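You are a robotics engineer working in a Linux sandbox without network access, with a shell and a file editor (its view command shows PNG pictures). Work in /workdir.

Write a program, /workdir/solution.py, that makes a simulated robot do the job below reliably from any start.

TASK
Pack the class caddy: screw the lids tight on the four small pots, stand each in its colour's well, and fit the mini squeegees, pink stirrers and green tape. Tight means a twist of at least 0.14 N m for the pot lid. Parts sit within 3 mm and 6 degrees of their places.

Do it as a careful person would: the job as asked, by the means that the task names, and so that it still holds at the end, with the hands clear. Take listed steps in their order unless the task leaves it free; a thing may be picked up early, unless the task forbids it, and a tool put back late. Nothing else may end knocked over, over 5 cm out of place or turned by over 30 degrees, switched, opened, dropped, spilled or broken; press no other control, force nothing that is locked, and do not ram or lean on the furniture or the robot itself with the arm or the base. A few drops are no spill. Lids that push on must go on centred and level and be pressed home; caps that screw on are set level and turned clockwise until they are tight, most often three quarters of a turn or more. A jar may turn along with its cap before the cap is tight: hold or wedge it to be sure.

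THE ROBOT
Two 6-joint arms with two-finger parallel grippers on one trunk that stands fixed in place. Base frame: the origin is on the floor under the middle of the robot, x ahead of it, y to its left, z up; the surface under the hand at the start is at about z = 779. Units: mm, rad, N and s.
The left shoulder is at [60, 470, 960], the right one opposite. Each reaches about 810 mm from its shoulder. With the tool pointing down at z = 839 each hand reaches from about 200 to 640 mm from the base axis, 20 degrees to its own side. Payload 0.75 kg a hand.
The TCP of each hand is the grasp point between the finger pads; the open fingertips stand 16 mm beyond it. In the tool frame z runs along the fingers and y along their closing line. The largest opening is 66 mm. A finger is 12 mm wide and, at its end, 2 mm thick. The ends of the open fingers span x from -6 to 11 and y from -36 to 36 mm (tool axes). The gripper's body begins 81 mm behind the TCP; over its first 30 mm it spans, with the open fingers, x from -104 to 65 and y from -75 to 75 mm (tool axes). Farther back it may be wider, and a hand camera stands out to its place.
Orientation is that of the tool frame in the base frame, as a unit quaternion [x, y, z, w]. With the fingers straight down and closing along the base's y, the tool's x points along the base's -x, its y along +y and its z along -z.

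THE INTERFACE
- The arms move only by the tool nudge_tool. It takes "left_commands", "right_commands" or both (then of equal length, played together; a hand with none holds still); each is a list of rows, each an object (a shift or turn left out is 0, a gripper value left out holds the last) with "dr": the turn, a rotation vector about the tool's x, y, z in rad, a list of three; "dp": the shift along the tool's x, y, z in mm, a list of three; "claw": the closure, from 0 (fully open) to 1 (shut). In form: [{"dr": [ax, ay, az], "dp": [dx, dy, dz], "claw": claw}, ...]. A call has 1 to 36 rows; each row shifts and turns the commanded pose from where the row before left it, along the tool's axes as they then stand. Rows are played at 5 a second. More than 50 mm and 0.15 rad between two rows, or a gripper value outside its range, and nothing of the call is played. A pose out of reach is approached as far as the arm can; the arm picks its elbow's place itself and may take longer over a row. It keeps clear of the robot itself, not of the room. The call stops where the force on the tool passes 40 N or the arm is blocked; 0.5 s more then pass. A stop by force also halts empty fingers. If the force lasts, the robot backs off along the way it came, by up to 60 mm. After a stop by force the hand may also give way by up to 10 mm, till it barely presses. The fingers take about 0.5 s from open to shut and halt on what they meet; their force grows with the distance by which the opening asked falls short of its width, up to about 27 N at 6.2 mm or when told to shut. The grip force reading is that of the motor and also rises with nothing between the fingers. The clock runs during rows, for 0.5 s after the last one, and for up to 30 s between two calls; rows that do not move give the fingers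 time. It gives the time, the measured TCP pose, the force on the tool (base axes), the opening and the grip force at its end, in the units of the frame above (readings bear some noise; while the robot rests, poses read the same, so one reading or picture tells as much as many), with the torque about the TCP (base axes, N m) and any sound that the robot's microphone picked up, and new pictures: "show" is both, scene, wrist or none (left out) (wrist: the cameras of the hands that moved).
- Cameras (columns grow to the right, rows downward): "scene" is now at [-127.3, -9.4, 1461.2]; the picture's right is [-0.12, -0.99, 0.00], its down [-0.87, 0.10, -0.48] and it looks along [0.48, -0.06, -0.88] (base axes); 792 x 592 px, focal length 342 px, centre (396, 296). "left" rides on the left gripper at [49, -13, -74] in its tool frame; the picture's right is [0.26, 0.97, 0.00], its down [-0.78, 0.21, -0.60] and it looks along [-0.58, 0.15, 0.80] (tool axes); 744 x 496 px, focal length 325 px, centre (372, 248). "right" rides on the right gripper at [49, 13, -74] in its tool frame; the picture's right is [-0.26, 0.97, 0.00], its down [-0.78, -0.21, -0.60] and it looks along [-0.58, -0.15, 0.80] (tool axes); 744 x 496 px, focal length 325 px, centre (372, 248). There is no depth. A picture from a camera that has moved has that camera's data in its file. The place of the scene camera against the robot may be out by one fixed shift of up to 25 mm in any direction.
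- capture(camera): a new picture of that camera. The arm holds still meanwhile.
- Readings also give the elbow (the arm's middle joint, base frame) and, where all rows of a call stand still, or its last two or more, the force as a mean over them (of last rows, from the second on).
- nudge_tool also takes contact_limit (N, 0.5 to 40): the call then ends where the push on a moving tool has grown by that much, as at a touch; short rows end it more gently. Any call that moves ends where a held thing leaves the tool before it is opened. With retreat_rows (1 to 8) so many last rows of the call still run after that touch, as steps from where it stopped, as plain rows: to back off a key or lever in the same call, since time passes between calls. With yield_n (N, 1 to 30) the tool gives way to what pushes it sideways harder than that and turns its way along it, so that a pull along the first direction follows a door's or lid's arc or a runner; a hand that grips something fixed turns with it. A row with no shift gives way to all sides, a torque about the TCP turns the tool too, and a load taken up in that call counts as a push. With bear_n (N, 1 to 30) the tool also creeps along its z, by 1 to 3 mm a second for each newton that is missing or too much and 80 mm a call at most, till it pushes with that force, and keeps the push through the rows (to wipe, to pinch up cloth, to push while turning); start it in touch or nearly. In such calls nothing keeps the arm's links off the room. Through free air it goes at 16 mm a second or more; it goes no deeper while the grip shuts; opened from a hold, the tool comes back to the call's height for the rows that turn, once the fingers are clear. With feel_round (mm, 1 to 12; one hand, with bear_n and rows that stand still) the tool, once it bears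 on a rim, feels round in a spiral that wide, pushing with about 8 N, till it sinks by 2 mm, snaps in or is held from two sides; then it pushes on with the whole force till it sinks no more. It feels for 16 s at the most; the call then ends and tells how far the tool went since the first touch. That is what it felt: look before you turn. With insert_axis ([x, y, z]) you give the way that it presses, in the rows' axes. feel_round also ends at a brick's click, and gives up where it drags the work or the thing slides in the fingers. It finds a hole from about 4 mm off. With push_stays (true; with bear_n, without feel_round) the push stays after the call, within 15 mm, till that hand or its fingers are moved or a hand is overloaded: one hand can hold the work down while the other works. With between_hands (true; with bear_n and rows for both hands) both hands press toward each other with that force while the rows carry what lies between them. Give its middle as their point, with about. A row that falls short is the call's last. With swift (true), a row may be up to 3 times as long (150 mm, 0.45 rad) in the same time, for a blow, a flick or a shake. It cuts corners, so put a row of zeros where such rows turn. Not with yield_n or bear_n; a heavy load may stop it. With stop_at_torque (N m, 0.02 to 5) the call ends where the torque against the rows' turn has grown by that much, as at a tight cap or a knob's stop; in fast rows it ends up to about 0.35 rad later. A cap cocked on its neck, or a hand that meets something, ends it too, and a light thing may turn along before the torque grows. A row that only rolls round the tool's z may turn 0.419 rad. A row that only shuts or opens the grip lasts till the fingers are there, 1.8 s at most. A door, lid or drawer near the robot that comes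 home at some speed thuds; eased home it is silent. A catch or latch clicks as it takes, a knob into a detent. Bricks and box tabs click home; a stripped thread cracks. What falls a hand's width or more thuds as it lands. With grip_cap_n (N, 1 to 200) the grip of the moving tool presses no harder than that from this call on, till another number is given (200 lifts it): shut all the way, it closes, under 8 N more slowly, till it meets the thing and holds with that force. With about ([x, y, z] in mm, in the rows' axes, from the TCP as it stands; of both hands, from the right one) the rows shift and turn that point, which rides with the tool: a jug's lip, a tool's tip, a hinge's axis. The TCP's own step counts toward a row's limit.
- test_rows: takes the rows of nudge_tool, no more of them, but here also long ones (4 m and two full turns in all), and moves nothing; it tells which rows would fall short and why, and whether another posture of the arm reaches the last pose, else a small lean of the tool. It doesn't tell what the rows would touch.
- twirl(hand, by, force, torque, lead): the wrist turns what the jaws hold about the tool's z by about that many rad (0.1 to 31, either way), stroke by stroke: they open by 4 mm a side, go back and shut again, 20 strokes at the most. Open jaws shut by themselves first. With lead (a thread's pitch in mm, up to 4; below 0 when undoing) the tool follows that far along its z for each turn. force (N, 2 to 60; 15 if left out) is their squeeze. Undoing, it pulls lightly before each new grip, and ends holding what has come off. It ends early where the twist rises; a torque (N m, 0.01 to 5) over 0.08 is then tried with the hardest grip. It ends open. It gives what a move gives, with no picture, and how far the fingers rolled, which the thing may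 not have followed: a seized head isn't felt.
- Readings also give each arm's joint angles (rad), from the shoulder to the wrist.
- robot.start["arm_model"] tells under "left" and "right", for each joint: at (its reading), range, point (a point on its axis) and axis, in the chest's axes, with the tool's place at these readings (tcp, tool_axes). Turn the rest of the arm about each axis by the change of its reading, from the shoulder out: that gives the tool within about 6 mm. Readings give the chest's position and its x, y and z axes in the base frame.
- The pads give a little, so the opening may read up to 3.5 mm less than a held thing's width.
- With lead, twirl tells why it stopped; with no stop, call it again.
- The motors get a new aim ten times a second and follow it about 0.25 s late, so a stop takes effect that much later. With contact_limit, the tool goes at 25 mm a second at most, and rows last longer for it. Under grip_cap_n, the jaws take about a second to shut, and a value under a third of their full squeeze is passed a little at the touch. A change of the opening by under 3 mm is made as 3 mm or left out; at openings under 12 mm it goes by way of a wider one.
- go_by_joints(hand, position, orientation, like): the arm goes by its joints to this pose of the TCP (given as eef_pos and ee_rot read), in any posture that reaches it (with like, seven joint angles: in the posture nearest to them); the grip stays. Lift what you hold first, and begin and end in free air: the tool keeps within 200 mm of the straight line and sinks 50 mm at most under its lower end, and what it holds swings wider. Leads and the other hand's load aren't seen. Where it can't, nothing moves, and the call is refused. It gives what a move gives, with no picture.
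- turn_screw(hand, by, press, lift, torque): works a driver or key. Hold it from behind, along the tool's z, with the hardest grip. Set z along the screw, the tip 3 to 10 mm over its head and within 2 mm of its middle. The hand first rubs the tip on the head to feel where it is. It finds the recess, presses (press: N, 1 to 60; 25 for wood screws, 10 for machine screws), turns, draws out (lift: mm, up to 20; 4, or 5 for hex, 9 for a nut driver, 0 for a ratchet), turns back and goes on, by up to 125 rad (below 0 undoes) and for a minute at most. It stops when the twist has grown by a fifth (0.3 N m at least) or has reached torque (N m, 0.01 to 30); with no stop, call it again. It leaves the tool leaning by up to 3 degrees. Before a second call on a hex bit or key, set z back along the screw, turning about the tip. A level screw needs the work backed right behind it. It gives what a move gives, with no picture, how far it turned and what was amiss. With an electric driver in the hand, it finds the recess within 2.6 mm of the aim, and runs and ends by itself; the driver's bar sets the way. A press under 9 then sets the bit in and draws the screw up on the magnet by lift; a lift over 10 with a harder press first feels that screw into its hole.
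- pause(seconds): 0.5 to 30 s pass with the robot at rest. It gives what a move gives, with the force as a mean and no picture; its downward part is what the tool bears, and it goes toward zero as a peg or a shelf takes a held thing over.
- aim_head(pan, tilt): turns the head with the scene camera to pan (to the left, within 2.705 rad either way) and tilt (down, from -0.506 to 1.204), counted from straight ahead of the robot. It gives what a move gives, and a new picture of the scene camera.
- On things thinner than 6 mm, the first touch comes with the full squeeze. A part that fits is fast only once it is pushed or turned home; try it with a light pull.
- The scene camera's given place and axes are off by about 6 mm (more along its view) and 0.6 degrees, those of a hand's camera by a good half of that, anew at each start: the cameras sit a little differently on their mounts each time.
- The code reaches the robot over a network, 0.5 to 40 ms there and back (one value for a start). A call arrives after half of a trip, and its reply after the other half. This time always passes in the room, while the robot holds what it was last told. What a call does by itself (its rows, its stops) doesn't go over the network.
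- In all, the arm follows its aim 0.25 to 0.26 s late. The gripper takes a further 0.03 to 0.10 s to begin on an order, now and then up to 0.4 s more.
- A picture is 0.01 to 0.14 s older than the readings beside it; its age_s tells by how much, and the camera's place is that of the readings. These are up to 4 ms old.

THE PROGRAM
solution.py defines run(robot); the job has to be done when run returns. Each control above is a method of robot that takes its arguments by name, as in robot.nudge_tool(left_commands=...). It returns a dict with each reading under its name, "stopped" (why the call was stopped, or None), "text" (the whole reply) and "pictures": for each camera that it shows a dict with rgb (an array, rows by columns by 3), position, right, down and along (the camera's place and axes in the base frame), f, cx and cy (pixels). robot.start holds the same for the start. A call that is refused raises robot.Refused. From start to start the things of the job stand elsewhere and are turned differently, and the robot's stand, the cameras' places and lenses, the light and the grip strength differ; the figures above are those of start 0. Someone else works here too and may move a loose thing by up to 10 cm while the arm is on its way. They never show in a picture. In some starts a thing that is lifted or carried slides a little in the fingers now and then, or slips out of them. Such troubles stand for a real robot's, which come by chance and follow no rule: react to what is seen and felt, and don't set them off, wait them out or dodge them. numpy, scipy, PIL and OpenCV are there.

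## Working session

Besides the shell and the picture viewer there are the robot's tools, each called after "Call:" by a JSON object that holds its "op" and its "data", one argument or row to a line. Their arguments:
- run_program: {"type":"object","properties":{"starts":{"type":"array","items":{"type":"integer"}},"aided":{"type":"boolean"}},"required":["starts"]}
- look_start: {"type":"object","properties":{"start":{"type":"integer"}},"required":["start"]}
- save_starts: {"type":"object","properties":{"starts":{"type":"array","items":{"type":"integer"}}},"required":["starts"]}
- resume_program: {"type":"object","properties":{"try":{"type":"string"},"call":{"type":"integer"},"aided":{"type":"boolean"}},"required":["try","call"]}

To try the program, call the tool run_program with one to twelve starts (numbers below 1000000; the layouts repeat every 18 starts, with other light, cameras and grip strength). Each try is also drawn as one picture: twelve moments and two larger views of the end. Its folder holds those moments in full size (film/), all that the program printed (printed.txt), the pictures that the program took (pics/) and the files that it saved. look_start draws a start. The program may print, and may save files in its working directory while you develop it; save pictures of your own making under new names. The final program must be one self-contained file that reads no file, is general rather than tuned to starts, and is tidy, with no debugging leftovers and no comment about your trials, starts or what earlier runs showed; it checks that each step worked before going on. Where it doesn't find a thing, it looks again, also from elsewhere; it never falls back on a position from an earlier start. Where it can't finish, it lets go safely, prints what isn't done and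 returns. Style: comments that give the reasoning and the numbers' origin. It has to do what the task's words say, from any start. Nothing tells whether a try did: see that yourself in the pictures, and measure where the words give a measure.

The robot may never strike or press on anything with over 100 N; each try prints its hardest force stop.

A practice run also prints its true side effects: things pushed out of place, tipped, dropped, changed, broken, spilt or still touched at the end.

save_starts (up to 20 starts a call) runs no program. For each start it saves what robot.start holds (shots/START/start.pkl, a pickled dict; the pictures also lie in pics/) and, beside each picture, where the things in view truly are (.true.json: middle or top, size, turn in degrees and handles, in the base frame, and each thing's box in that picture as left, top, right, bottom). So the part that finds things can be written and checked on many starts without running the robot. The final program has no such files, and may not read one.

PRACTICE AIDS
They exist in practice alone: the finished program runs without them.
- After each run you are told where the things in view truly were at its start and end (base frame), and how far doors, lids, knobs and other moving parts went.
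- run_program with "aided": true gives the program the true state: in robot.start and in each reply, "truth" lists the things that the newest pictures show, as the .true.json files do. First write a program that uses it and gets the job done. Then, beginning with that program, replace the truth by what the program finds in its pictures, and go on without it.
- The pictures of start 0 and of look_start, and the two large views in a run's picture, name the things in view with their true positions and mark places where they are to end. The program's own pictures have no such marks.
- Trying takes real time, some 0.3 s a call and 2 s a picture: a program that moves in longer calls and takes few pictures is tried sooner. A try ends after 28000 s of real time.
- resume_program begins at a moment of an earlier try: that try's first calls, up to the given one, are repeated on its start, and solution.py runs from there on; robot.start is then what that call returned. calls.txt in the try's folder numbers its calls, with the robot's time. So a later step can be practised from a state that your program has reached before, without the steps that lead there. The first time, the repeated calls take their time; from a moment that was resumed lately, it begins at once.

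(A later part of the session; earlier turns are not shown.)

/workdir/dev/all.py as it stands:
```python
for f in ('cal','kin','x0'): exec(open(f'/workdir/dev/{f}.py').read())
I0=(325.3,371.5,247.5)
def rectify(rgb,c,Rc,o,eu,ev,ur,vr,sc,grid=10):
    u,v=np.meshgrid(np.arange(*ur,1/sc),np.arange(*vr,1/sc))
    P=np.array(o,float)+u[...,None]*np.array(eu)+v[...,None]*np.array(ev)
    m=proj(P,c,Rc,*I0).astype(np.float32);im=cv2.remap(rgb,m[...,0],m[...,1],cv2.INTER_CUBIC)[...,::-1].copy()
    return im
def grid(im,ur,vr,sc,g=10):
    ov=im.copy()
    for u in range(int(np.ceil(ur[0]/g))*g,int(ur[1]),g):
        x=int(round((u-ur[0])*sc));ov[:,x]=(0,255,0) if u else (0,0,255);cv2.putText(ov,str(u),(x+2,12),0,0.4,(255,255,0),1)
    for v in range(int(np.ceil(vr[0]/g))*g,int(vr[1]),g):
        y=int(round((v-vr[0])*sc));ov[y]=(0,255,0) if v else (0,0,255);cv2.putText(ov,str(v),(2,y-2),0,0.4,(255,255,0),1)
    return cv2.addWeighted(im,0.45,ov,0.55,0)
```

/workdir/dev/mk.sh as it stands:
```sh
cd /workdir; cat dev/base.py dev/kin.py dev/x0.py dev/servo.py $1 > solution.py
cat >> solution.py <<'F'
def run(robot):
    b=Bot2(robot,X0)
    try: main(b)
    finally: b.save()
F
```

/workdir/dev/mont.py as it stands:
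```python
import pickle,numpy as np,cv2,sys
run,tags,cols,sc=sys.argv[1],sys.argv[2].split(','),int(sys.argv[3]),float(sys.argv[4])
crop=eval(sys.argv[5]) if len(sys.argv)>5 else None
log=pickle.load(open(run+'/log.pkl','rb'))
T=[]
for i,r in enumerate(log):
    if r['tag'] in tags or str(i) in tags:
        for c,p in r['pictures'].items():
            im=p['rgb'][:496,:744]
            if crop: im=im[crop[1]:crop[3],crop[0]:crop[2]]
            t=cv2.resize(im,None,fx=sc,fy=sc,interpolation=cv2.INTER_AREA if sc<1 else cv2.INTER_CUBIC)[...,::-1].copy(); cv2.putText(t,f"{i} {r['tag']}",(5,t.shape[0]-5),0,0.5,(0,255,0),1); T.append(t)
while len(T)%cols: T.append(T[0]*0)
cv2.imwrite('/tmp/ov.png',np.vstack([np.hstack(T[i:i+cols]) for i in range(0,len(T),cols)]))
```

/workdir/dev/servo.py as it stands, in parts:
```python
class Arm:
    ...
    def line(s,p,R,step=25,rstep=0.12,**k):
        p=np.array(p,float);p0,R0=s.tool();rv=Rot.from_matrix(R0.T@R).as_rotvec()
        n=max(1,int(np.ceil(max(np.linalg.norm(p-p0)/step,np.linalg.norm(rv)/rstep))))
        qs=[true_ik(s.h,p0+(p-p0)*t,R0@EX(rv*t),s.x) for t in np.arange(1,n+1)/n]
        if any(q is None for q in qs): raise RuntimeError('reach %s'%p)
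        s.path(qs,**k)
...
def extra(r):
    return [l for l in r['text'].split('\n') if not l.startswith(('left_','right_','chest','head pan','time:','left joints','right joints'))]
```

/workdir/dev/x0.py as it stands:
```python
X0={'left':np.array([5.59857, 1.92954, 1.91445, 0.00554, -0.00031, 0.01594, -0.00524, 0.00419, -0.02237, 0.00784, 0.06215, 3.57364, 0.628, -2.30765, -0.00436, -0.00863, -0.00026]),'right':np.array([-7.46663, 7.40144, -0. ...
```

```bash
cd /workdir; python3 - <<'E'
import pickle
for run in ('006_start0','012_start0','013_start0','014_start0'):
    log=pickle.load(open(f'runs/{run}/log.pkl','rb'))
    print(run,[(i,r['tag'],list(r['pictures'])) for i,r in enumerate(log) if r['pictures']])
E
```

```text
006_start0 [(2, '', ['scene']), (12, 'finger', ['left']), (14, 'finger', ['left']), (16, 'finger', ['left']), (18, 'finger', ['left']), (20, 'finger', ['left']), (22, 'finger', ['left']), (24, 'finger', ['left']), (35, 'finger', ['right']), (37, 'finger', ['right']), (39, 'finger', ['right']), (41, 'finger', ['right']), (43, 'finger', ['right']), (45, 'finger', ['right']), (47, 'finger', ['right']), (50, 'block', ['right']), (52, 'block', ['right']), (54, 'block', ['right']), (56, 'block', ['right']), (58, 'block', ['right']), (60, 'block', ['right']), (62, 'block', ['right']), (64, 'block', ['right']), (67, 'tape', ['right']), (69, 'tape', ['right']), (71, 'tape', ['right']), (73, 'lid', ['right']), (75, 'lid', ['right']), (78, 'pot', ['left']), (80, 'pot', ['left']), (82, 'pot', ['left']), (84, 'pot', ['left']), (86, 'pot', ['left']), (88, 'pot', ['left']), (90, 'pot', ['left']), (92, 'pot', ['left']), (94, 'pot', ['left']), (97, 'hand', ['left']), (99, 'hand', ['left']), (101, 'hand', ['left']), (103, 'hand', ['left']), (105, 'hand', ['left']),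 (106, '', ['scene'])]
012_start0 [(10, '', ['left']), (11, '', ['left']), (18, 'pic', ['left']), (24, 'pic', ['left']), (25, '', ['left']), (26, '', ['left']), (27, '', ['left']), (28, '', ['left']), (29, '', ['left']), (30, '', ['left']), (31, '', ['left']), (32, '', ['left']), (33, '', ['left']), (34, '', ['left']), (35, '', ['left']), (36, '', ['left']), (37, '', ['left']), (38, '', ['left']), (39, '', ['left']), (40, '', ['left']), (41, '', ['left']), (42, '', ['left']), (43, '', ['left']), (44, '', ['left']), (45, '', ['left']), (46, '', ['left']), (47, '', ['left']), (48, '', ['left']), (50, '', ['left']), (51, '', ['left'])]
013_start0 [(10, '', ['left']), (11, '', ['left']), (21, 'pic', ['left']), (25, 'pic', ['left']), (26, '', ['left']), (27, '', ['left']), (29, '', ['left']), (34, '', ['left']), (35, '', ['left']), (36, '', ['left']), (37, '', ['left']), (38, '', ['left']), (39, '', ['left']), (40, '', ['left']), (41, '', ['left']), (42, '', ['left']), (43, '', ['left']), (44, '', ['left']), (45, '', ['left']), (46, '', ['left']), (47, '', ['left']), (48, '', ['left']), (49, '', ['left']), (50, '', ['left']), (51, '', ['left']), (52, '', ['left']), (53, '', ['left']), (54, '', ['left']), (55, '', ['left']), (56, '', ['left']), (57, '', ['left']), (58, '', ['left']), (59, '', ['left']), (60, '', ['left']), (61, '', ['left']), (62, '', ['left']), (63, '', ['left']), (65, '', ['left']), (66, '', ['left'])]
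014_start0 [(8, '', ['right']), (9, '', ['right']), (14, 'stir', ['right']), (17, 'stir', ['left']), (30, 'ins', ['left']), (44, 'ins', ['left']), (58, 'ins', ['left']), (72, 'ins', ['left']), (86, 'ins', ['left']), (88, 'rel', ['right']), (90, 'rel', ['left']), (103, '', ['right']), (106, '', ['right']), (110, 'sq', ['right']), (113, 'sq', ['left'])]
```

```bash
cd /workdir; python3 dev/mont.py runs/006_start0 50,54,60,67,73,78,84,90,94 3 0.7; cp /tmp/ov.png /tmp/a.png; python3 dev/mont.py runs/014_start0 8,9,14,103,106,110 3 0.7; cp /tmp/ov.png /tmp/b.png;  python3 dev/mont.py runs/013_start0 10,11,21,25,29,66 3 0.7
```

```text
(no output)
```

View /tmp/a.png

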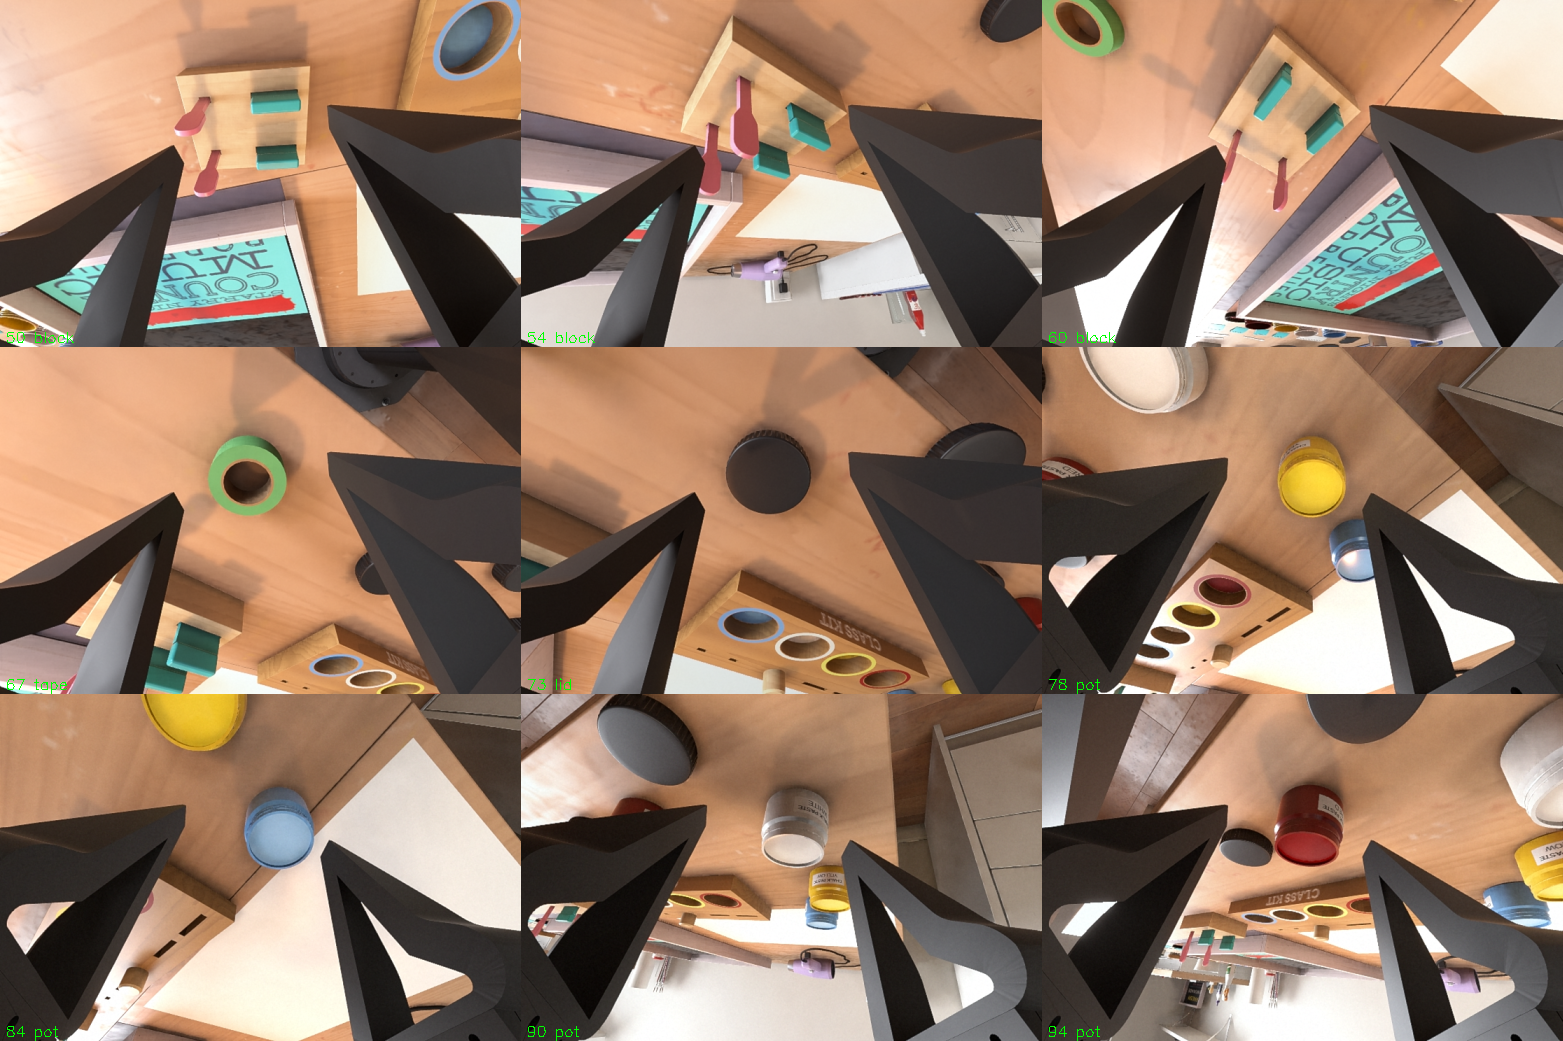

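View /tmp/b.png

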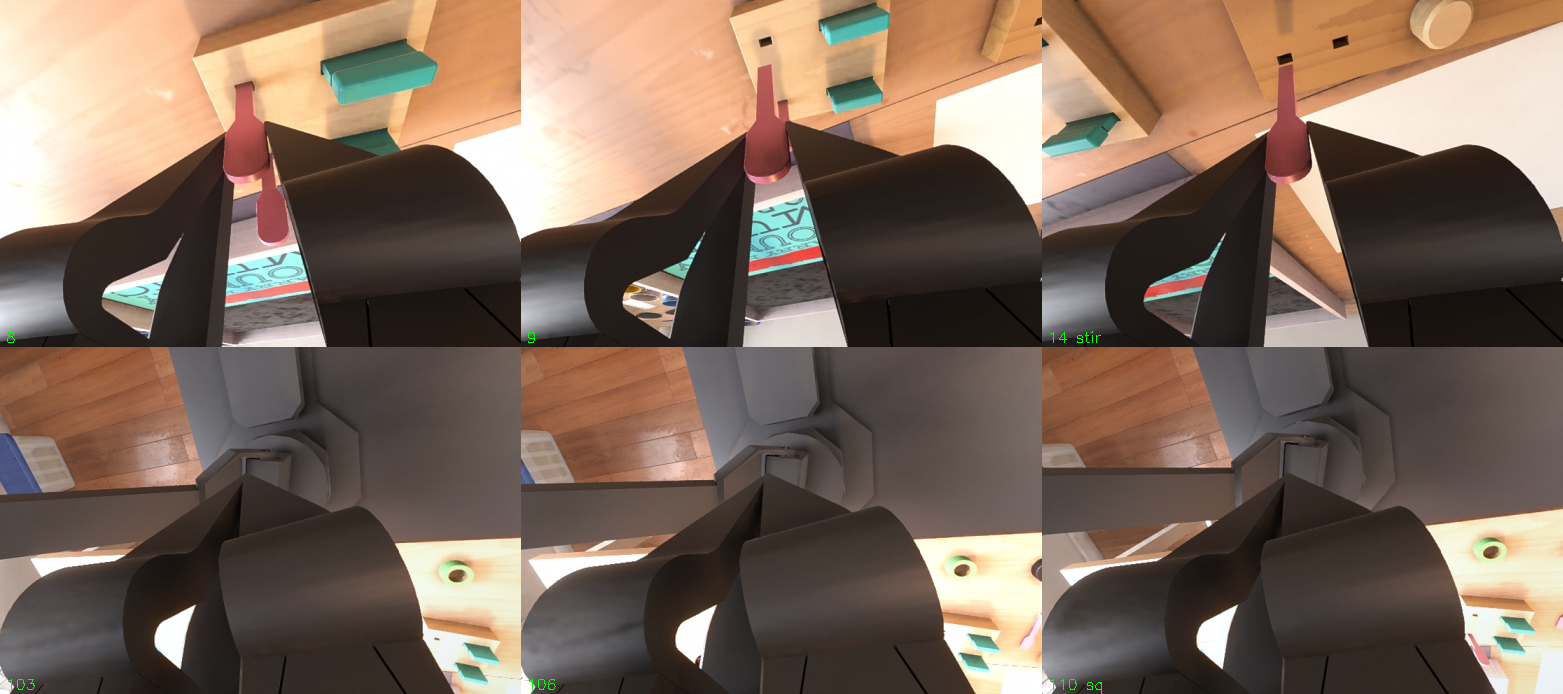

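View /tmp/ov.png

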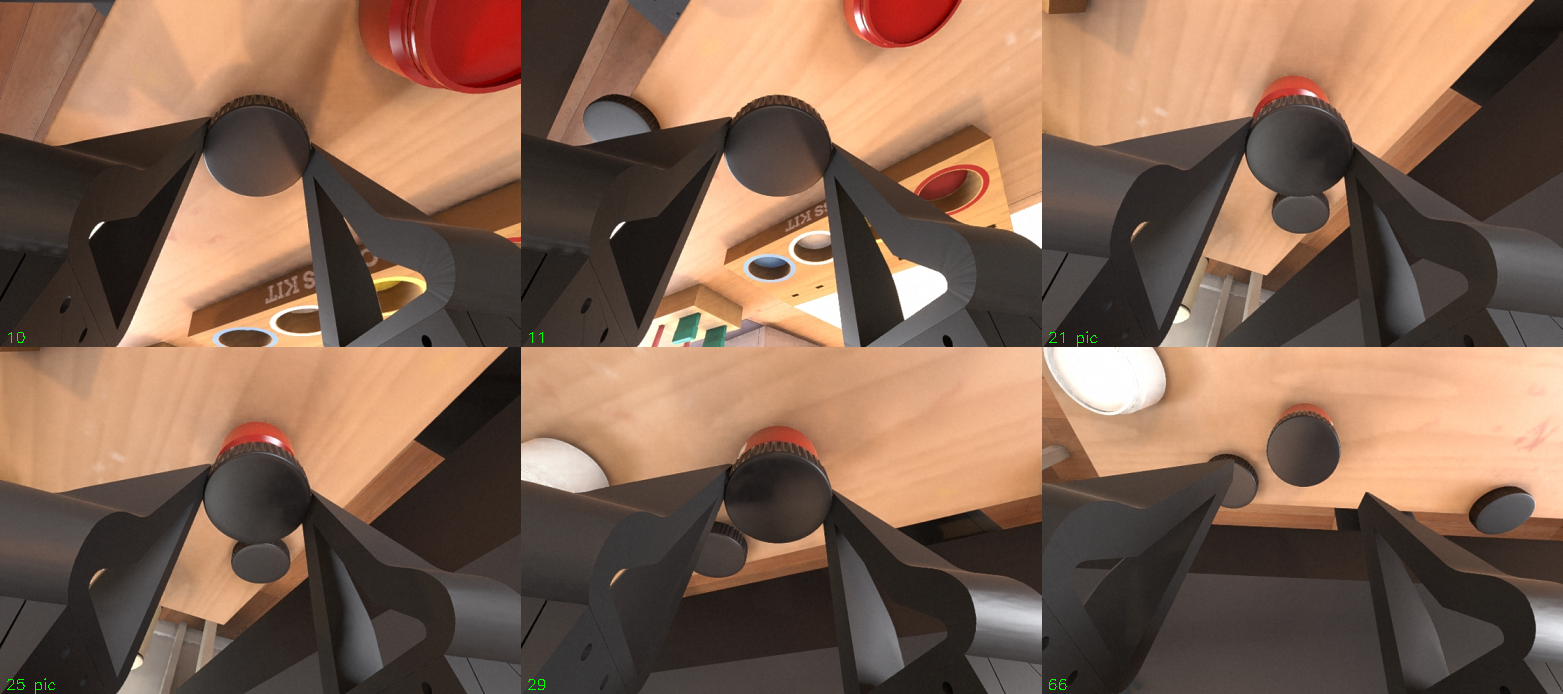

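```bash
cd /workdir; python3 - <<'E'
import pickle,numpy as np
s=pickle.load(open('shots/0/start.pkl','rb'))
for k,v in s.items():
    if k=='pictures':
        for c,p in v.items(): print(c,{a:(b if a!='rgb' else b.shape) for a,b in p.items()})
    elif k!='text': print(k,v)
import glob
seen=set()
for f in sorted(glob.glob('runs/*/log.pkl')):
    try: log=pickle.load(open(f,'rb'))
    except Exception as e: continue
    for r in log:
        st=r.get('stopped')
        if st and st[:25] not in seen:
            seen.add(st[:25]); print(f,repr(st)); print('   ',[l for l in r['text'].split('\n') if not l.startswith(('left_','right_','chest','head pan','time:'))])
E
```

```text
stopped None
time 0.0
left_eef_pos [326.9, 134.0, 1046.6]
left_ee_rot [0.001, 1.0, 0.006, -0.006]
left_force [0.2, 0.7, -0.7]
left_ft_torque [0.03, 0.0, -0.02]
left_width 66.0
left_grip_force 0.1
left_joint angles [0.899, 0.253, 0.0, 1.283, 0.002, 1.625, 0.895]
left_elbow [143.0, 365.9, 1236.1]
right_eef_pos [322.7, -140.8, 1017.5]
right_ee_rot [-0.001, 1.0, -0.005, -0.006]
right_force [-0.1, 0.5, 0.2]
right_ft_torque [-0.01, 0.0, -0.03]
right_width 66.0
right_grip_force 0.1
right_joint angles [0.895, 0.225, 0.0, 1.419, 0.003, 1.513, 0.892]
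right_elbow [138.1, -372.1, 1238.9]
chest position [-0.1, 0.1, 960.0]
chest axes [[1.0, 0.0, 0.0], [0.0, 1.0, 0.0], [0.0, 0.0, 1.0]]
head pan, tilt [-0.117, 1.068]
scene {'position': array([-127.3,   -9.4, 1461.2]), 'right': array([-0.117 , -0.9931,  0.    ]), 'down': array([-0.8699,  0.1025, -0.4825]), 'along': array([ 0.4792, -0.0565, -0.8759]), 'f': 342.4, 'cx': 396.0, 'cy': 296.0, 'age_s': 0.05, 'rgb': (592, 792, 3)}
right {'position': array([ 274.8, -127.7, 1091.1]), 'right': array([ 0.2529,  0.9674, -0.0125]), 'down': array([ 0.7839, -0.1973,  0.5888]), 'along': array([ 0.5671, -0.1587, -0.8082]), 'f': 325.3, 'cx': 372.0, 'cy': 248.0, 'age_s': 0.016, 'rgb': (496, 744, 3)}
left {'position': array([ 277.6,  120.9, 1121.1]), 'right': array([-0.2542,  0.9671,  0.0158]), 'down': array([0.7837, 0.1963, 0.5894]), 'along': array([ 0.5668,  0.1622, -0.8077]), 'f': 325.3, 'cx': 372.0, 'cy': 248.0, 'age_s': 0.032, 'rgb': (496, 744, 3)}
arm_model {'left': {'at': [0.89884, 0.25272, 0.0, 1.28212, 0.00227, 1.62403, 0.8957], 'range': [[-3.05433, 3.05433], [-1.81514, 1.22173], [0.0, 0.0], [0.03491, 3.10669], [-3.05433, 3.05433], [-1.8326, 2.19911], [-3.05433, 3.05433]], 'point': [[60.0, 470.0, -48.1], [60.0, 470.0, 0.0], [60.0, 470.0, 0.0], [142.6, 366.2, 275.6], [267.0, 209.7, 282.7], [329.3, 131.5, 286.3], [327.9, 132.8, 181.6]], 'axis': [[0.0, 0.0, -1.0], [0.7826, 0.6226, 0.0], [0.0, 0.0, 0.0], [0.7826, 0.6226, 0.0], [-0.6222, 0.7821, -0.0359], [0.7826, 0.6225, -0.0022], [0.0126, -0.0123, 0.9998]], 'slides': [False, False, False, False, False, False, False], 'tcp': [326.8, 134.0, 86.6], 'tool_axes': [[-0.9999, 0.0023, 0.0118], [0.0024, 0.9999, 0.0122], [-0.0118, 0.0123, -0.9999]]}, 'right': {'at': [0.8957, 0.2255, 0.0, 1.41825, 0.00314, 1.51355, 0.89239], 'range': [[-3.05433, 3.05433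], [-1.81514, 1.22173], [0.0, 0.0], [0.03491, 3.10669], [-3.05433, 3.05433], [-1.8326, 2.19911], [-3.05433, 3.05433]], 'point': [[60.0, -470.0, -48.0], [60.0, -470.0, 0.0], [60.0, -470.0, 0.0], [138.2, -372.3, 279.1], [262.9, -216.6, 264.5], [325.2, -138.8, 257.2], [323.9, -139.9, 152.5]], 'axis': [[0.0, 0.0, 1.0], [-0.7806, 0.625, 0.0], [0.0, 0.0, 0.0], [-0.7806, 0.625, 0.0], [0.6234, 0.7785, -0.0729], [-0.7805, 0.6252, 0.003], [-0.0122, -0.0104, -0.9999]], 'slides': [False, False, False, False, False, False, False], 'tcp': [322.8, -140.8, 57.5], 'tool_axes': [[-0.9999, -0.0022, 0.0114], [-0.0023, 0.9999, -0.0103], [-0.0114, -0.0104, -0.9999]]}}
runs/011_start0/log.pkl 'stopped in row 1 (left hand): the force on the tool passed its limit at 40 N (the readings are from after the stop); the commanded pose is now the measured one'
    ["left joints allow a turn about the tool's z of: [2.967, -2.967]", 'stops so far: 1, the hardest at 40 N', 'stopped in row 1 (left hand): the force on the tool passed its limit at 40 N (the readings are from after the stop); the commanded pose is now the measured one']
runs/014_start0/log.pkl 'stopped in row 3 (left hand): the arm was blocked (hand on the other arm); the commanded pose is now the measured one'
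    ["left joints allow a turn about the tool's z of: [3.84, -2.269]", 'stops so far: 1', 'stopped in row 3 (left hand): the arm was blocked (hand on the other arm); the commanded pose is now the measured one']
runs/014_start0/log.pkl 'stopped in row 3 (right hand): the arm was blocked (hand on the other arm); the commanded pose is now the measured one'
    ["right joints allow a turn about the tool's z of: [2.094, -4.014]", 'stops so far: 2', 'stopped in row 3 (right hand): the arm was blocked (hand on the other arm); the commanded pose is now the measured one']
runs/014_start0/log.pkl 'stopped in row 5 (right hand): the arm was blocked (hand on the other arm); the commanded pose is now the measured one'
    ["right joints allow a turn about the tool's z of: [2.094, -3.84]", 'stops so far: 3', 'stopped in row 5 (right hand): the arm was blocked (hand on the other arm); the commanded pose is now the measured one']
runs/014_start0/log.pkl 'stopped in row 1 (right hand): the force on the tool passed its limit at 56 N (the readings are from after the stop); the commanded pose is now the measured one'
    ["right joints allow a turn about the tool's z of: [5.236, -6.283]", 'stops so far: 13, the hardest at 71 N', 'stopped in row 1 (right hand): the force on the tool passed its limit at 56 N (the readings are from after the stop); the commanded pose is now the measured one']
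runs/014_start0/log.pkl 'stopped in row 4 (right hand): the force on the tool passed its limit at 48 N (the readings are from after the stop); the commanded pose is now the measured one'
    ["right joints allow a turn about the tool's z of: [2.443, -3.491]", 'stops so far: 17, the hardest at 71 N', 'stopped in row 4 (right hand): the force on the tool passed its limit at 48 N (the readings are from after the stop); the commanded pose is now the measured one']
runs/014_start0/log.pkl 'stopped in row 9 (right hand): the force on the tool passed its limit at 40 N (the readings are from after the stop) (hand on the other arm); the commanded pose is now the measured one'
    ["right joints allow a turn about the tool's z of: [2.618, -3.491]", 'stops so far: 26, the hardest at 71 N', 'stopped in row 9 (right hand): the force on the tool passed its limit at 40 N (the readings are from after the stop) (hand on the other arm); the commanded pose is now the measured one']
```

```bash
mkdir -p /workdir/dev/src /workdir/dev/old; cd /workdir/dev; mv all.py base.py cal.py kin.py servo.py x0.py mk.sh old/; cd src
cat > a_head.py <<'E'
"""Pack the class caddy with two arms.

Lengths are in mm and angles in rad. A pose is a 4 x 4 matrix; arrays of poses broadcast.
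"""
import itertools

import cv2
import numpy as np
from scipy.optimize import least_squares
from scipy.spatial import Delaunay
from scipy.spatial.transform import Rotation


class Setback(Exception):
    """A step did not work out; looking again and trying anew may help."""


# ---------------------------------------------------------------------------------------------
# Poses
# ---------------------------------------------------------------------------------------------

X, Y, Z = 0, 1, 2


def shift(x=0.0, y=0.0, z=0.0):
    xyz = np.stack(np.broadcast_arrays(x, y, z), -1)
    pose = np.tile(np.eye(4), xyz.shape[:-1] + (1, 1))
    pose[..., :3, 3] = xyz
    return pose


def turn(axis, angle):
    i, j = (axis + 1) % 3, (axis + 2) % 3
    pose = np.tile(np.eye(4), np.shape(angle) + (1, 1))
    pose[..., i, i] = pose[..., j, j] = np.cos(angle)
    pose[..., j, i], pose[..., i, j] = np.sin(angle), -np.sin(angle)
    return pose


def frame(position, axes):
    pose = np.eye(4)
    pose[:3, :3], pose[:3, 3] = axes, position
    return pose


def step_pose(step):
    """The pose for a step of six numbers: a shift and a rotation vector."""
    return frame(step[:3], cv2.Rodrigues(np.array(step[3:], float))[0])


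def step_between(start, end):
    """The step, in the axes of start, that leads from one pose to the other."""
    pose = inverse(start) @ end
    return np.concatenate([pose[..., :3, 3], Rotation.from_matrix(pose[..., :3, :3]).as_rotvec()], -1)


def inverse(pose):
    return np.linalg.inv(pose)


def origin(pose):
    return pose[..., :3, 3]


def carry(pose, points):
    """Points (n x 3) given in the frame of the pose(s), seen from the outer frame."""
    return points @ np.swapaxes(pose[..., :3, :3], -1, -2) + pose[..., None, :3, 3]


def yaw_of(pose):
    return np.arctan2(pose[..., Y, X], pose[..., X, X])


def tilt_of(pose):
    return np.arccos(np.clip(pose[..., Z, Z], -1, 1))


def length(vectors):
    return np.linalg.norm(vectors, axis=-1)


def unit(vectors):
    return vectors / np.maximum(length(vectors), 1e-9)[..., None]


def apart(a, b):
    """Distance between two poses along the table."""
    return length(origin(a)[..., :2] - origin(b)[..., :2])


DOWN = turn(Y, np.pi)  # the tool with its fingers straight down
E
cat > b_kin.py <<'E'


# ---------------------------------------------------------------------------------------------
# Kinematics
# ---------------------------------------------------------------------------------------------

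# Links as robot.start["arm_model"] gives them; the upper arm is cranked by 59.55 mm.
CRANK, UPPER_ARM, FOREARM, HAND = 59.55, 300.0, 300.0, 199.7
UPPER_SPAN, CRANK_ANGLE = np.hypot(CRANK, UPPER_ARM), np.arctan2(CRANK, UPPER_ARM)
WAIST, SHOULDER, ELBOW, SWIVEL, WRIST, ROLL = range(6)
# The joints' ranges, less a margin. The elbow stays 0.28 rad and the wrist 0.2 rad short of
# straight: there the robot, which is sent poses and not angles, could choose another posture.
JOINT_MIN = np.array([-2.9, -1.7, CRANK_ANGLE + 0.28, -2.9, 0.2, -3.0])
JOINT_MAX = np.array([2.9, 1.18, 3.0, 2.9, 2.15, 3.0])
# How far a real arm is expected to differ from its model, after the task's figures: the place
# (3) and tilt (2) of its stand, its joints' zeros (6), its camera's place (3) and turn (3).
ERROR_SPREAD = np.array([8, 8, 12] + [0.01] * 2 + [0.05] * 6 + [2.5] * 3 + [0.005] * 3)


def tool_reading(reply, side):
    return frame(reply[side + "_eef_pos"], Rotation.from_quat(reply[side + "_ee_rot"]).as_matrix())


def camera_reading(picture):
    axes = np.transpose([picture["right"], picture["down"], picture["along"]])
    return frame(picture["position"], Rotation.from_matrix(axes).as_matrix())


class Chain:
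    """One arm's geometry, both as the robot believes it and as calibrated."""

    def __init__(self, side, start):
        model = start["arm_model"][side]
        self.side = side
        self.shoulder = np.round(np.add(start["chest position"], model["point"][1]))
        handed = np.sign(model["axis"][0][Z])  # the left arm counts its turning joints the other way
        self.signs = np.array([handed, 1, 1, handed, 1, handed])
        self.given_mount = inverse(tool_reading(start, side)) @ camera_reading(start["pictures"][side])
        self.set_errors(np.zeros(len(ERROR_SPREAD)))

    def set_errors(self, errors):
        self.errors = errors
        self.stand = step_pose(np.r_[self.shoulder + errors[:3], errors[3:5], 0])
        self.zeros = errors[5:11]
        self.mount = self.given_mount @ step_pose(errors[11:])

    @staticmethod
    def links(q):
        """Frames of the elbow and of the tool, from the shoulder."""
        q = np.moveaxis(q, -1, 0)
        elbow = turn(Z, q[WAIST]) @ turn(Y, q[SHOULDER]) @ shift(CRANK, 0, UPPER_ARM) @ turn(Y, q[ELBOW])
        wrist = elbow @ shift(z=FOREARM) @ turn(Z, q[SWIVEL]) @ turn(Y, q[WRIST])
        return elbow, wrist @ turn(Z, q[ROLL]) @ shift(z=HAND)

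    def believed(self, q):
        return shift(*self.shoulder) @ self.links(q)[1]

    def elbow(self, q):
        return self.stand @ self.links(q + self.zeros)[0]

    def tool(self, q):
        return self.stand @ self.links(q + self.zeros)[1]

    def camera(self, q):
        return self.tool(q) @ self.mount

    def jacobian(self, q):
        """The tool's step, in its own axes, for each rad of each joint (6 x 6)."""
        return step_between(self.believed(q), self.believed(q + 1e-5 * np.eye(6))).T / 1e-5

    def read(self, reply):
        """Joint angles from a reply. They come rounded to 1 mrad, which is 0.6 mm at the tool,
        so they are blended with the pose reading; each weighs by the inverse of its rounding."""
        q = np.delete(reply[self.side + "_joint angles"], 2) * self.signs
        weights = np.array([10, 10, 10, 1500, 1500, 1500])
        rows = np.vstack([self.jacobian(q) * weights[:, None], 3000 * np.eye(6)])
        misfit = step_between(self.believed(q), tool_reading(reply, self.side)) * weights
        return q + np.linalg.lstsq(rows, np.r_[misfit, np.zeros(6)], rcond=None)[0]

    def solve(self, pose, pull_in=False):
        """Joint readings that put the real tool at the pose(s); NaN where there are none.
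        With pull_in, a pose that is too far out is brought in level toward the shoulder."""
        pose = inverse(self.stand) @ pose
        wrist = origin(pose) - HAND * pose[..., :3, Z]
        out, up = length(wrist[..., :2]), wrist[..., Z]
        straight, bent = UPPER_SPAN ** 2 + FOREARM ** 2, 2 * UPPER_SPAN * FOREARM
        if pull_in:
            reach = straight + bent * np.cos(JOINT_MIN[ELBOW] - CRANK_ANGLE + self.zeros[ELBOW] + 0.05)
            out = np.minimum(out, np.sqrt(np.maximum(reach - up ** 2, 1.0)))
        bend = np.arccos(np.clip((out ** 2 + up ** 2 - straight) / bent, -1, 1))
        rise = np.arctan2(out, up) - np.arctan2(FOREARM * np.sin(bend), UPPER_SPAN + FOREARM * np.cos(bend))
        waist = np.arctan2(wrist[..., Y], wrist[..., X])
        rest = turn(Y, -rise - bend) @ turn(Z, -waist) @ pose
        q = np.stack([waist, rise - CRANK_ANGLE, bend + CRANK_ANGLE,
                      np.arctan2(rest[..., Y, Z], rest[..., X, Z]), tilt_of(rest),
                      np.arctan2(rest[..., Z, Y], -rest[..., Z, X])], -1) - self.zeros
        return np.where(np.all((q >= JOINT_MIN) & (q <= JOINT_MAX), -1, keepdims=True), q, np.nan)


def reached(q):
    return ~np.isnan(q[..., 0])
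E
cat > c_arm.py <<'E'


# ---------------------------------------------------------------------------------------------
# Driving an arm
# ---------------------------------------------------------------------------------------------

OPEN = 66.0
ROW_SHIFT, ROW_TURN, ROW_ROLL, CALL_ROWS = 45.0, 0.14, 0.4, 36  # just inside nudge_tool's limits
# A joint stops short of its aim by friction and weight. These are first values for how far the
# aim must lead it, going down (first row) and going up, and bounds for what is learnt later.
LEAD = np.array([[-3, -22, -8, -6, -6, -6], [3, 8, 8, 6, 6, 6]]) / 1000
LEAD_BOUNDS = np.array([[-10, -48, -28, -25, -25, -25], [10, 22, 28, 25, 25, 25]]) / 1000
STIFFNESS = np.array([150, 230, 230, 60, 100, 10])  # N m per rad of lead, from the torque readings


class Halted(Setback):
    """The robot ended a move by itself."""


class Arm(Chain):
    """Moves in joint space, since that is where friction and the arm's errors are simple."""

    def __init__(self, robot, side):
        super().__init__(side, robot.start)
        self.robot = robot
        self.lead = LEAD.copy()
        self.load = None  # the thing in the fingers
        self.take_in(robot.start)
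        self.aim_from_here()

    def take_in(self, reply):
        self.reply = reply
        self.q = self.read(reply)
        self.width = reply[self.side + "_width"]

    def aim_from_here(self):
        self.aim, self.aim_q = tool_reading(self.reply, self.side), self.q.copy()

    @property
    def pose(self):
        return self.tool(self.q)

    def play(self, rows, **options):
        for first in range(0, len(rows), CALL_ROWS):
            commands = {self.side + "_commands": rows[first:first + CALL_ROWS]}
            self.take_in(self.robot.nudge_tool(**commands, **options))
            if self.reply["stopped"]:
                self.aim_from_here()  # as the robot does after a stop
                raise Halted(self.reply["stopped"])

    def send(self, aims, pace=1.0):
        """Lead the motors' aim through these joint angles, and wait a row for the arm."""
        rows = []
        for aim_q in aims:
            only_roll = np.abs(aim_q - self.aim_q)[:ROLL].max() < 1e-9
            limits = pace * np.array([ROW_SHIFT, ROW_ROLL if only_roll else ROW_TURN])
            for count in itertools.count(1):
                poses = self.believed(np.linspace(self.aim_q, aim_q, count + 1))
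                poses[0] = self.aim
                steps = step_between(poses[:-1], poses[1:])
                if np.all(length(steps.reshape(-1, 2, 3)) <= limits):
                    break
            rows += [{"dp": step[:3].tolist(), "dr": step[3:].tolist()} for step in steps]
            self.aim, self.aim_q = poses[-1], aim_q
        self.play(rows + [{}])

    def follow(self, path, pace=1.0, learn=True):
        """Take the joints along a path. Each aim leads its joint in the way that it is going;
        what the joint then really lacks is the lead for next time, unless something may be touched."""
        start, at, lead = self.q, self.q, self.aim_q - self.q
        way, aims = np.zeros(6), []
        for q in path:
            moves = np.abs(q - at) > 0.0005  # a third of a motor's count
            way = np.where(moves, np.sign(q - at), way)
            lead = np.where(moves, np.where(way > 0, self.lead[1], self.lead[0]), lead)
            aims += [at + lead] if length(q - at) > 0.05 else []
            at = np.where(moves, q, at)
            aims.append(at + lead)
        self.send(aims, pace)
        for joint in np.flatnonzero(way) if learn else ():
            if len(path) > 1 or (self.q - start)[joint] * way[joint] > -0.001:
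                self.lead[int(way[joint] > 0), joint] = (self.aim_q - self.q)[joint]
        self.lead = np.clip(self.lead, *LEAD_BOUNDS)

    def slide(self, pose, pace=0.4, learn=True):
        """Move the tool along a straight line."""
        start = self.pose
        step = step_between(start, pose)
        count = int(max(length(step[:3]) / (pace * ROW_SHIFT), length(step[3:]) / (pace * ROW_TURN)) * 1.1) + 1
        path = self.solve(np.array([start @ step_pose(step * (i + 1) / count) for i in range(count)]))
        if not reached(path).all():
            raise Setback(f"the {self.side} arm does not reach there")
        self.follow(path, learn=learn)

    def settle(self, pose, within, point=(0, 0, 0), tries=6):
        """Go to a pose nearby and correct until a point of the tool is that close to its place."""
        for _ in range(tries):
            miss = step_between(pose @ shift(*point), self.pose @ shift(*point))
            if length(miss[:3]) < within and length(miss[3:]) < 0.02 * within + 0.004:
                break
            self.slide(pose)

    def grip(self, width):
        self.play([{"claw": float(np.clip(1 - width / OPEN, 0, 1))}, {}])
E
```

```text
(no output)
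```

```bash
cd /workdir/dev/src; python3 - <<'E'
s=open('c_arm.py').read()
s=s.replace("            aims += [at + lead] if length(q - at) > 0.05 else []\n","")
open('c_arm.py','w').write(s)
E
cd /workdir; cat > dev/load.py <<'E'
import glob,pickle,sys,time,json,os
for _f in sorted(glob.glob('/workdir/dev/src/*.py')): exec(compile(open(_f).read(),_f,'exec'))
np.set_printoptions(precision=2,suppress=True,linewidth=200)
def montage(T,cols,name='/tmp/ov.png',sc=1):
    T=[cv2.resize(t,None,fx=sc,fy=sc,interpolation=cv2.INTER_AREA if sc<1 else cv2.INTER_CUBIC) if sc!=1 else t for t in T]
    h,w=max(t.shape[0] for t in T),max(t.shape[1] for t in T)
    T=[cv2.copyMakeBorder(t,0,h-t.shape[0],0,w-t.shape[1],0) for t in T]
    while len(T)%cols: T.append(T[0]*0)
    cv2.imwrite(name,np.vstack([np.hstack(T[i:i+cols]) for i in range(0,len(T),cols)])[...,::-1])
E
cat > /tmp/t1.py <<'E'
exec(open('/workdir/dev/load.py').read())
exec(open('/workdir/dev/old/x0.py').read())
st=pickle.load(open('shots/0/start.pkl','rb'))
C={h:Chain(h,st) for h in('left','right')}
for h,c in C.items():
    q=c.read(st);print(q,step_between(c.believed(q),tool_reading(st,h)),c.solve(c.tool(q))-q,origin(c.given_mount))
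log=pickle.load(open('runs/006_start0/log.pkl','rb'))
T=[]
for i in (12,16,20,24,35,39,43,47):
    r=log[i];h=r['hand'];c=C[h];x=X0[h]
    cam=frame(origin(c.given_mount)+x[11:14],cv2.Rodrigues(x[14:17])[0]@c.given_mount[:3,:3])
    im=r['pictures'][h]['rgb'].copy();w=r[h+'_width']/2
    im=(255*(im/255.)**0.6).astype(np.uint8)
    for s in(-1,1):
        P=np.array([[x_,s*(w+y_),z_] for (xs,ys,z_) in (((-3,10),(0,2.5),16.5),((-13,35),(0,30),-55)) for x_ in xs for y_ in ys])
        Q=carry(inverse(cam),P);px=Q[:,:2]/Q[:,2:]*325.3+[371.5,247.5]
        cv2.polylines(im,[cv2.convexHull(px.astype(np.int32))],True,(0,255,0),1)
    cv2.putText(im,str(2*w),(10,20),0,.7,(0,0,255),2);T.append(im)
montage(T,4,sc=0.62)
E
python3 /tmp/t1.py
```

```text
[-0.9   0.25  1.28 -0.    1.62 -0.9 ] [-0.11 -0.13 -0.02  0.   -0.   -0.  ] [ 0. -0.  0. -0.  0.  0.] [ 50.17 -12.31 -74.06]
[0.9  0.23 1.42 0.   1.51 0.89] [ 0.08  0.11  0.01  0.   -0.    0.  ] [ 0. -0.  0. -0.  0. -0.] [ 48.75  12.46 -73.15]
```

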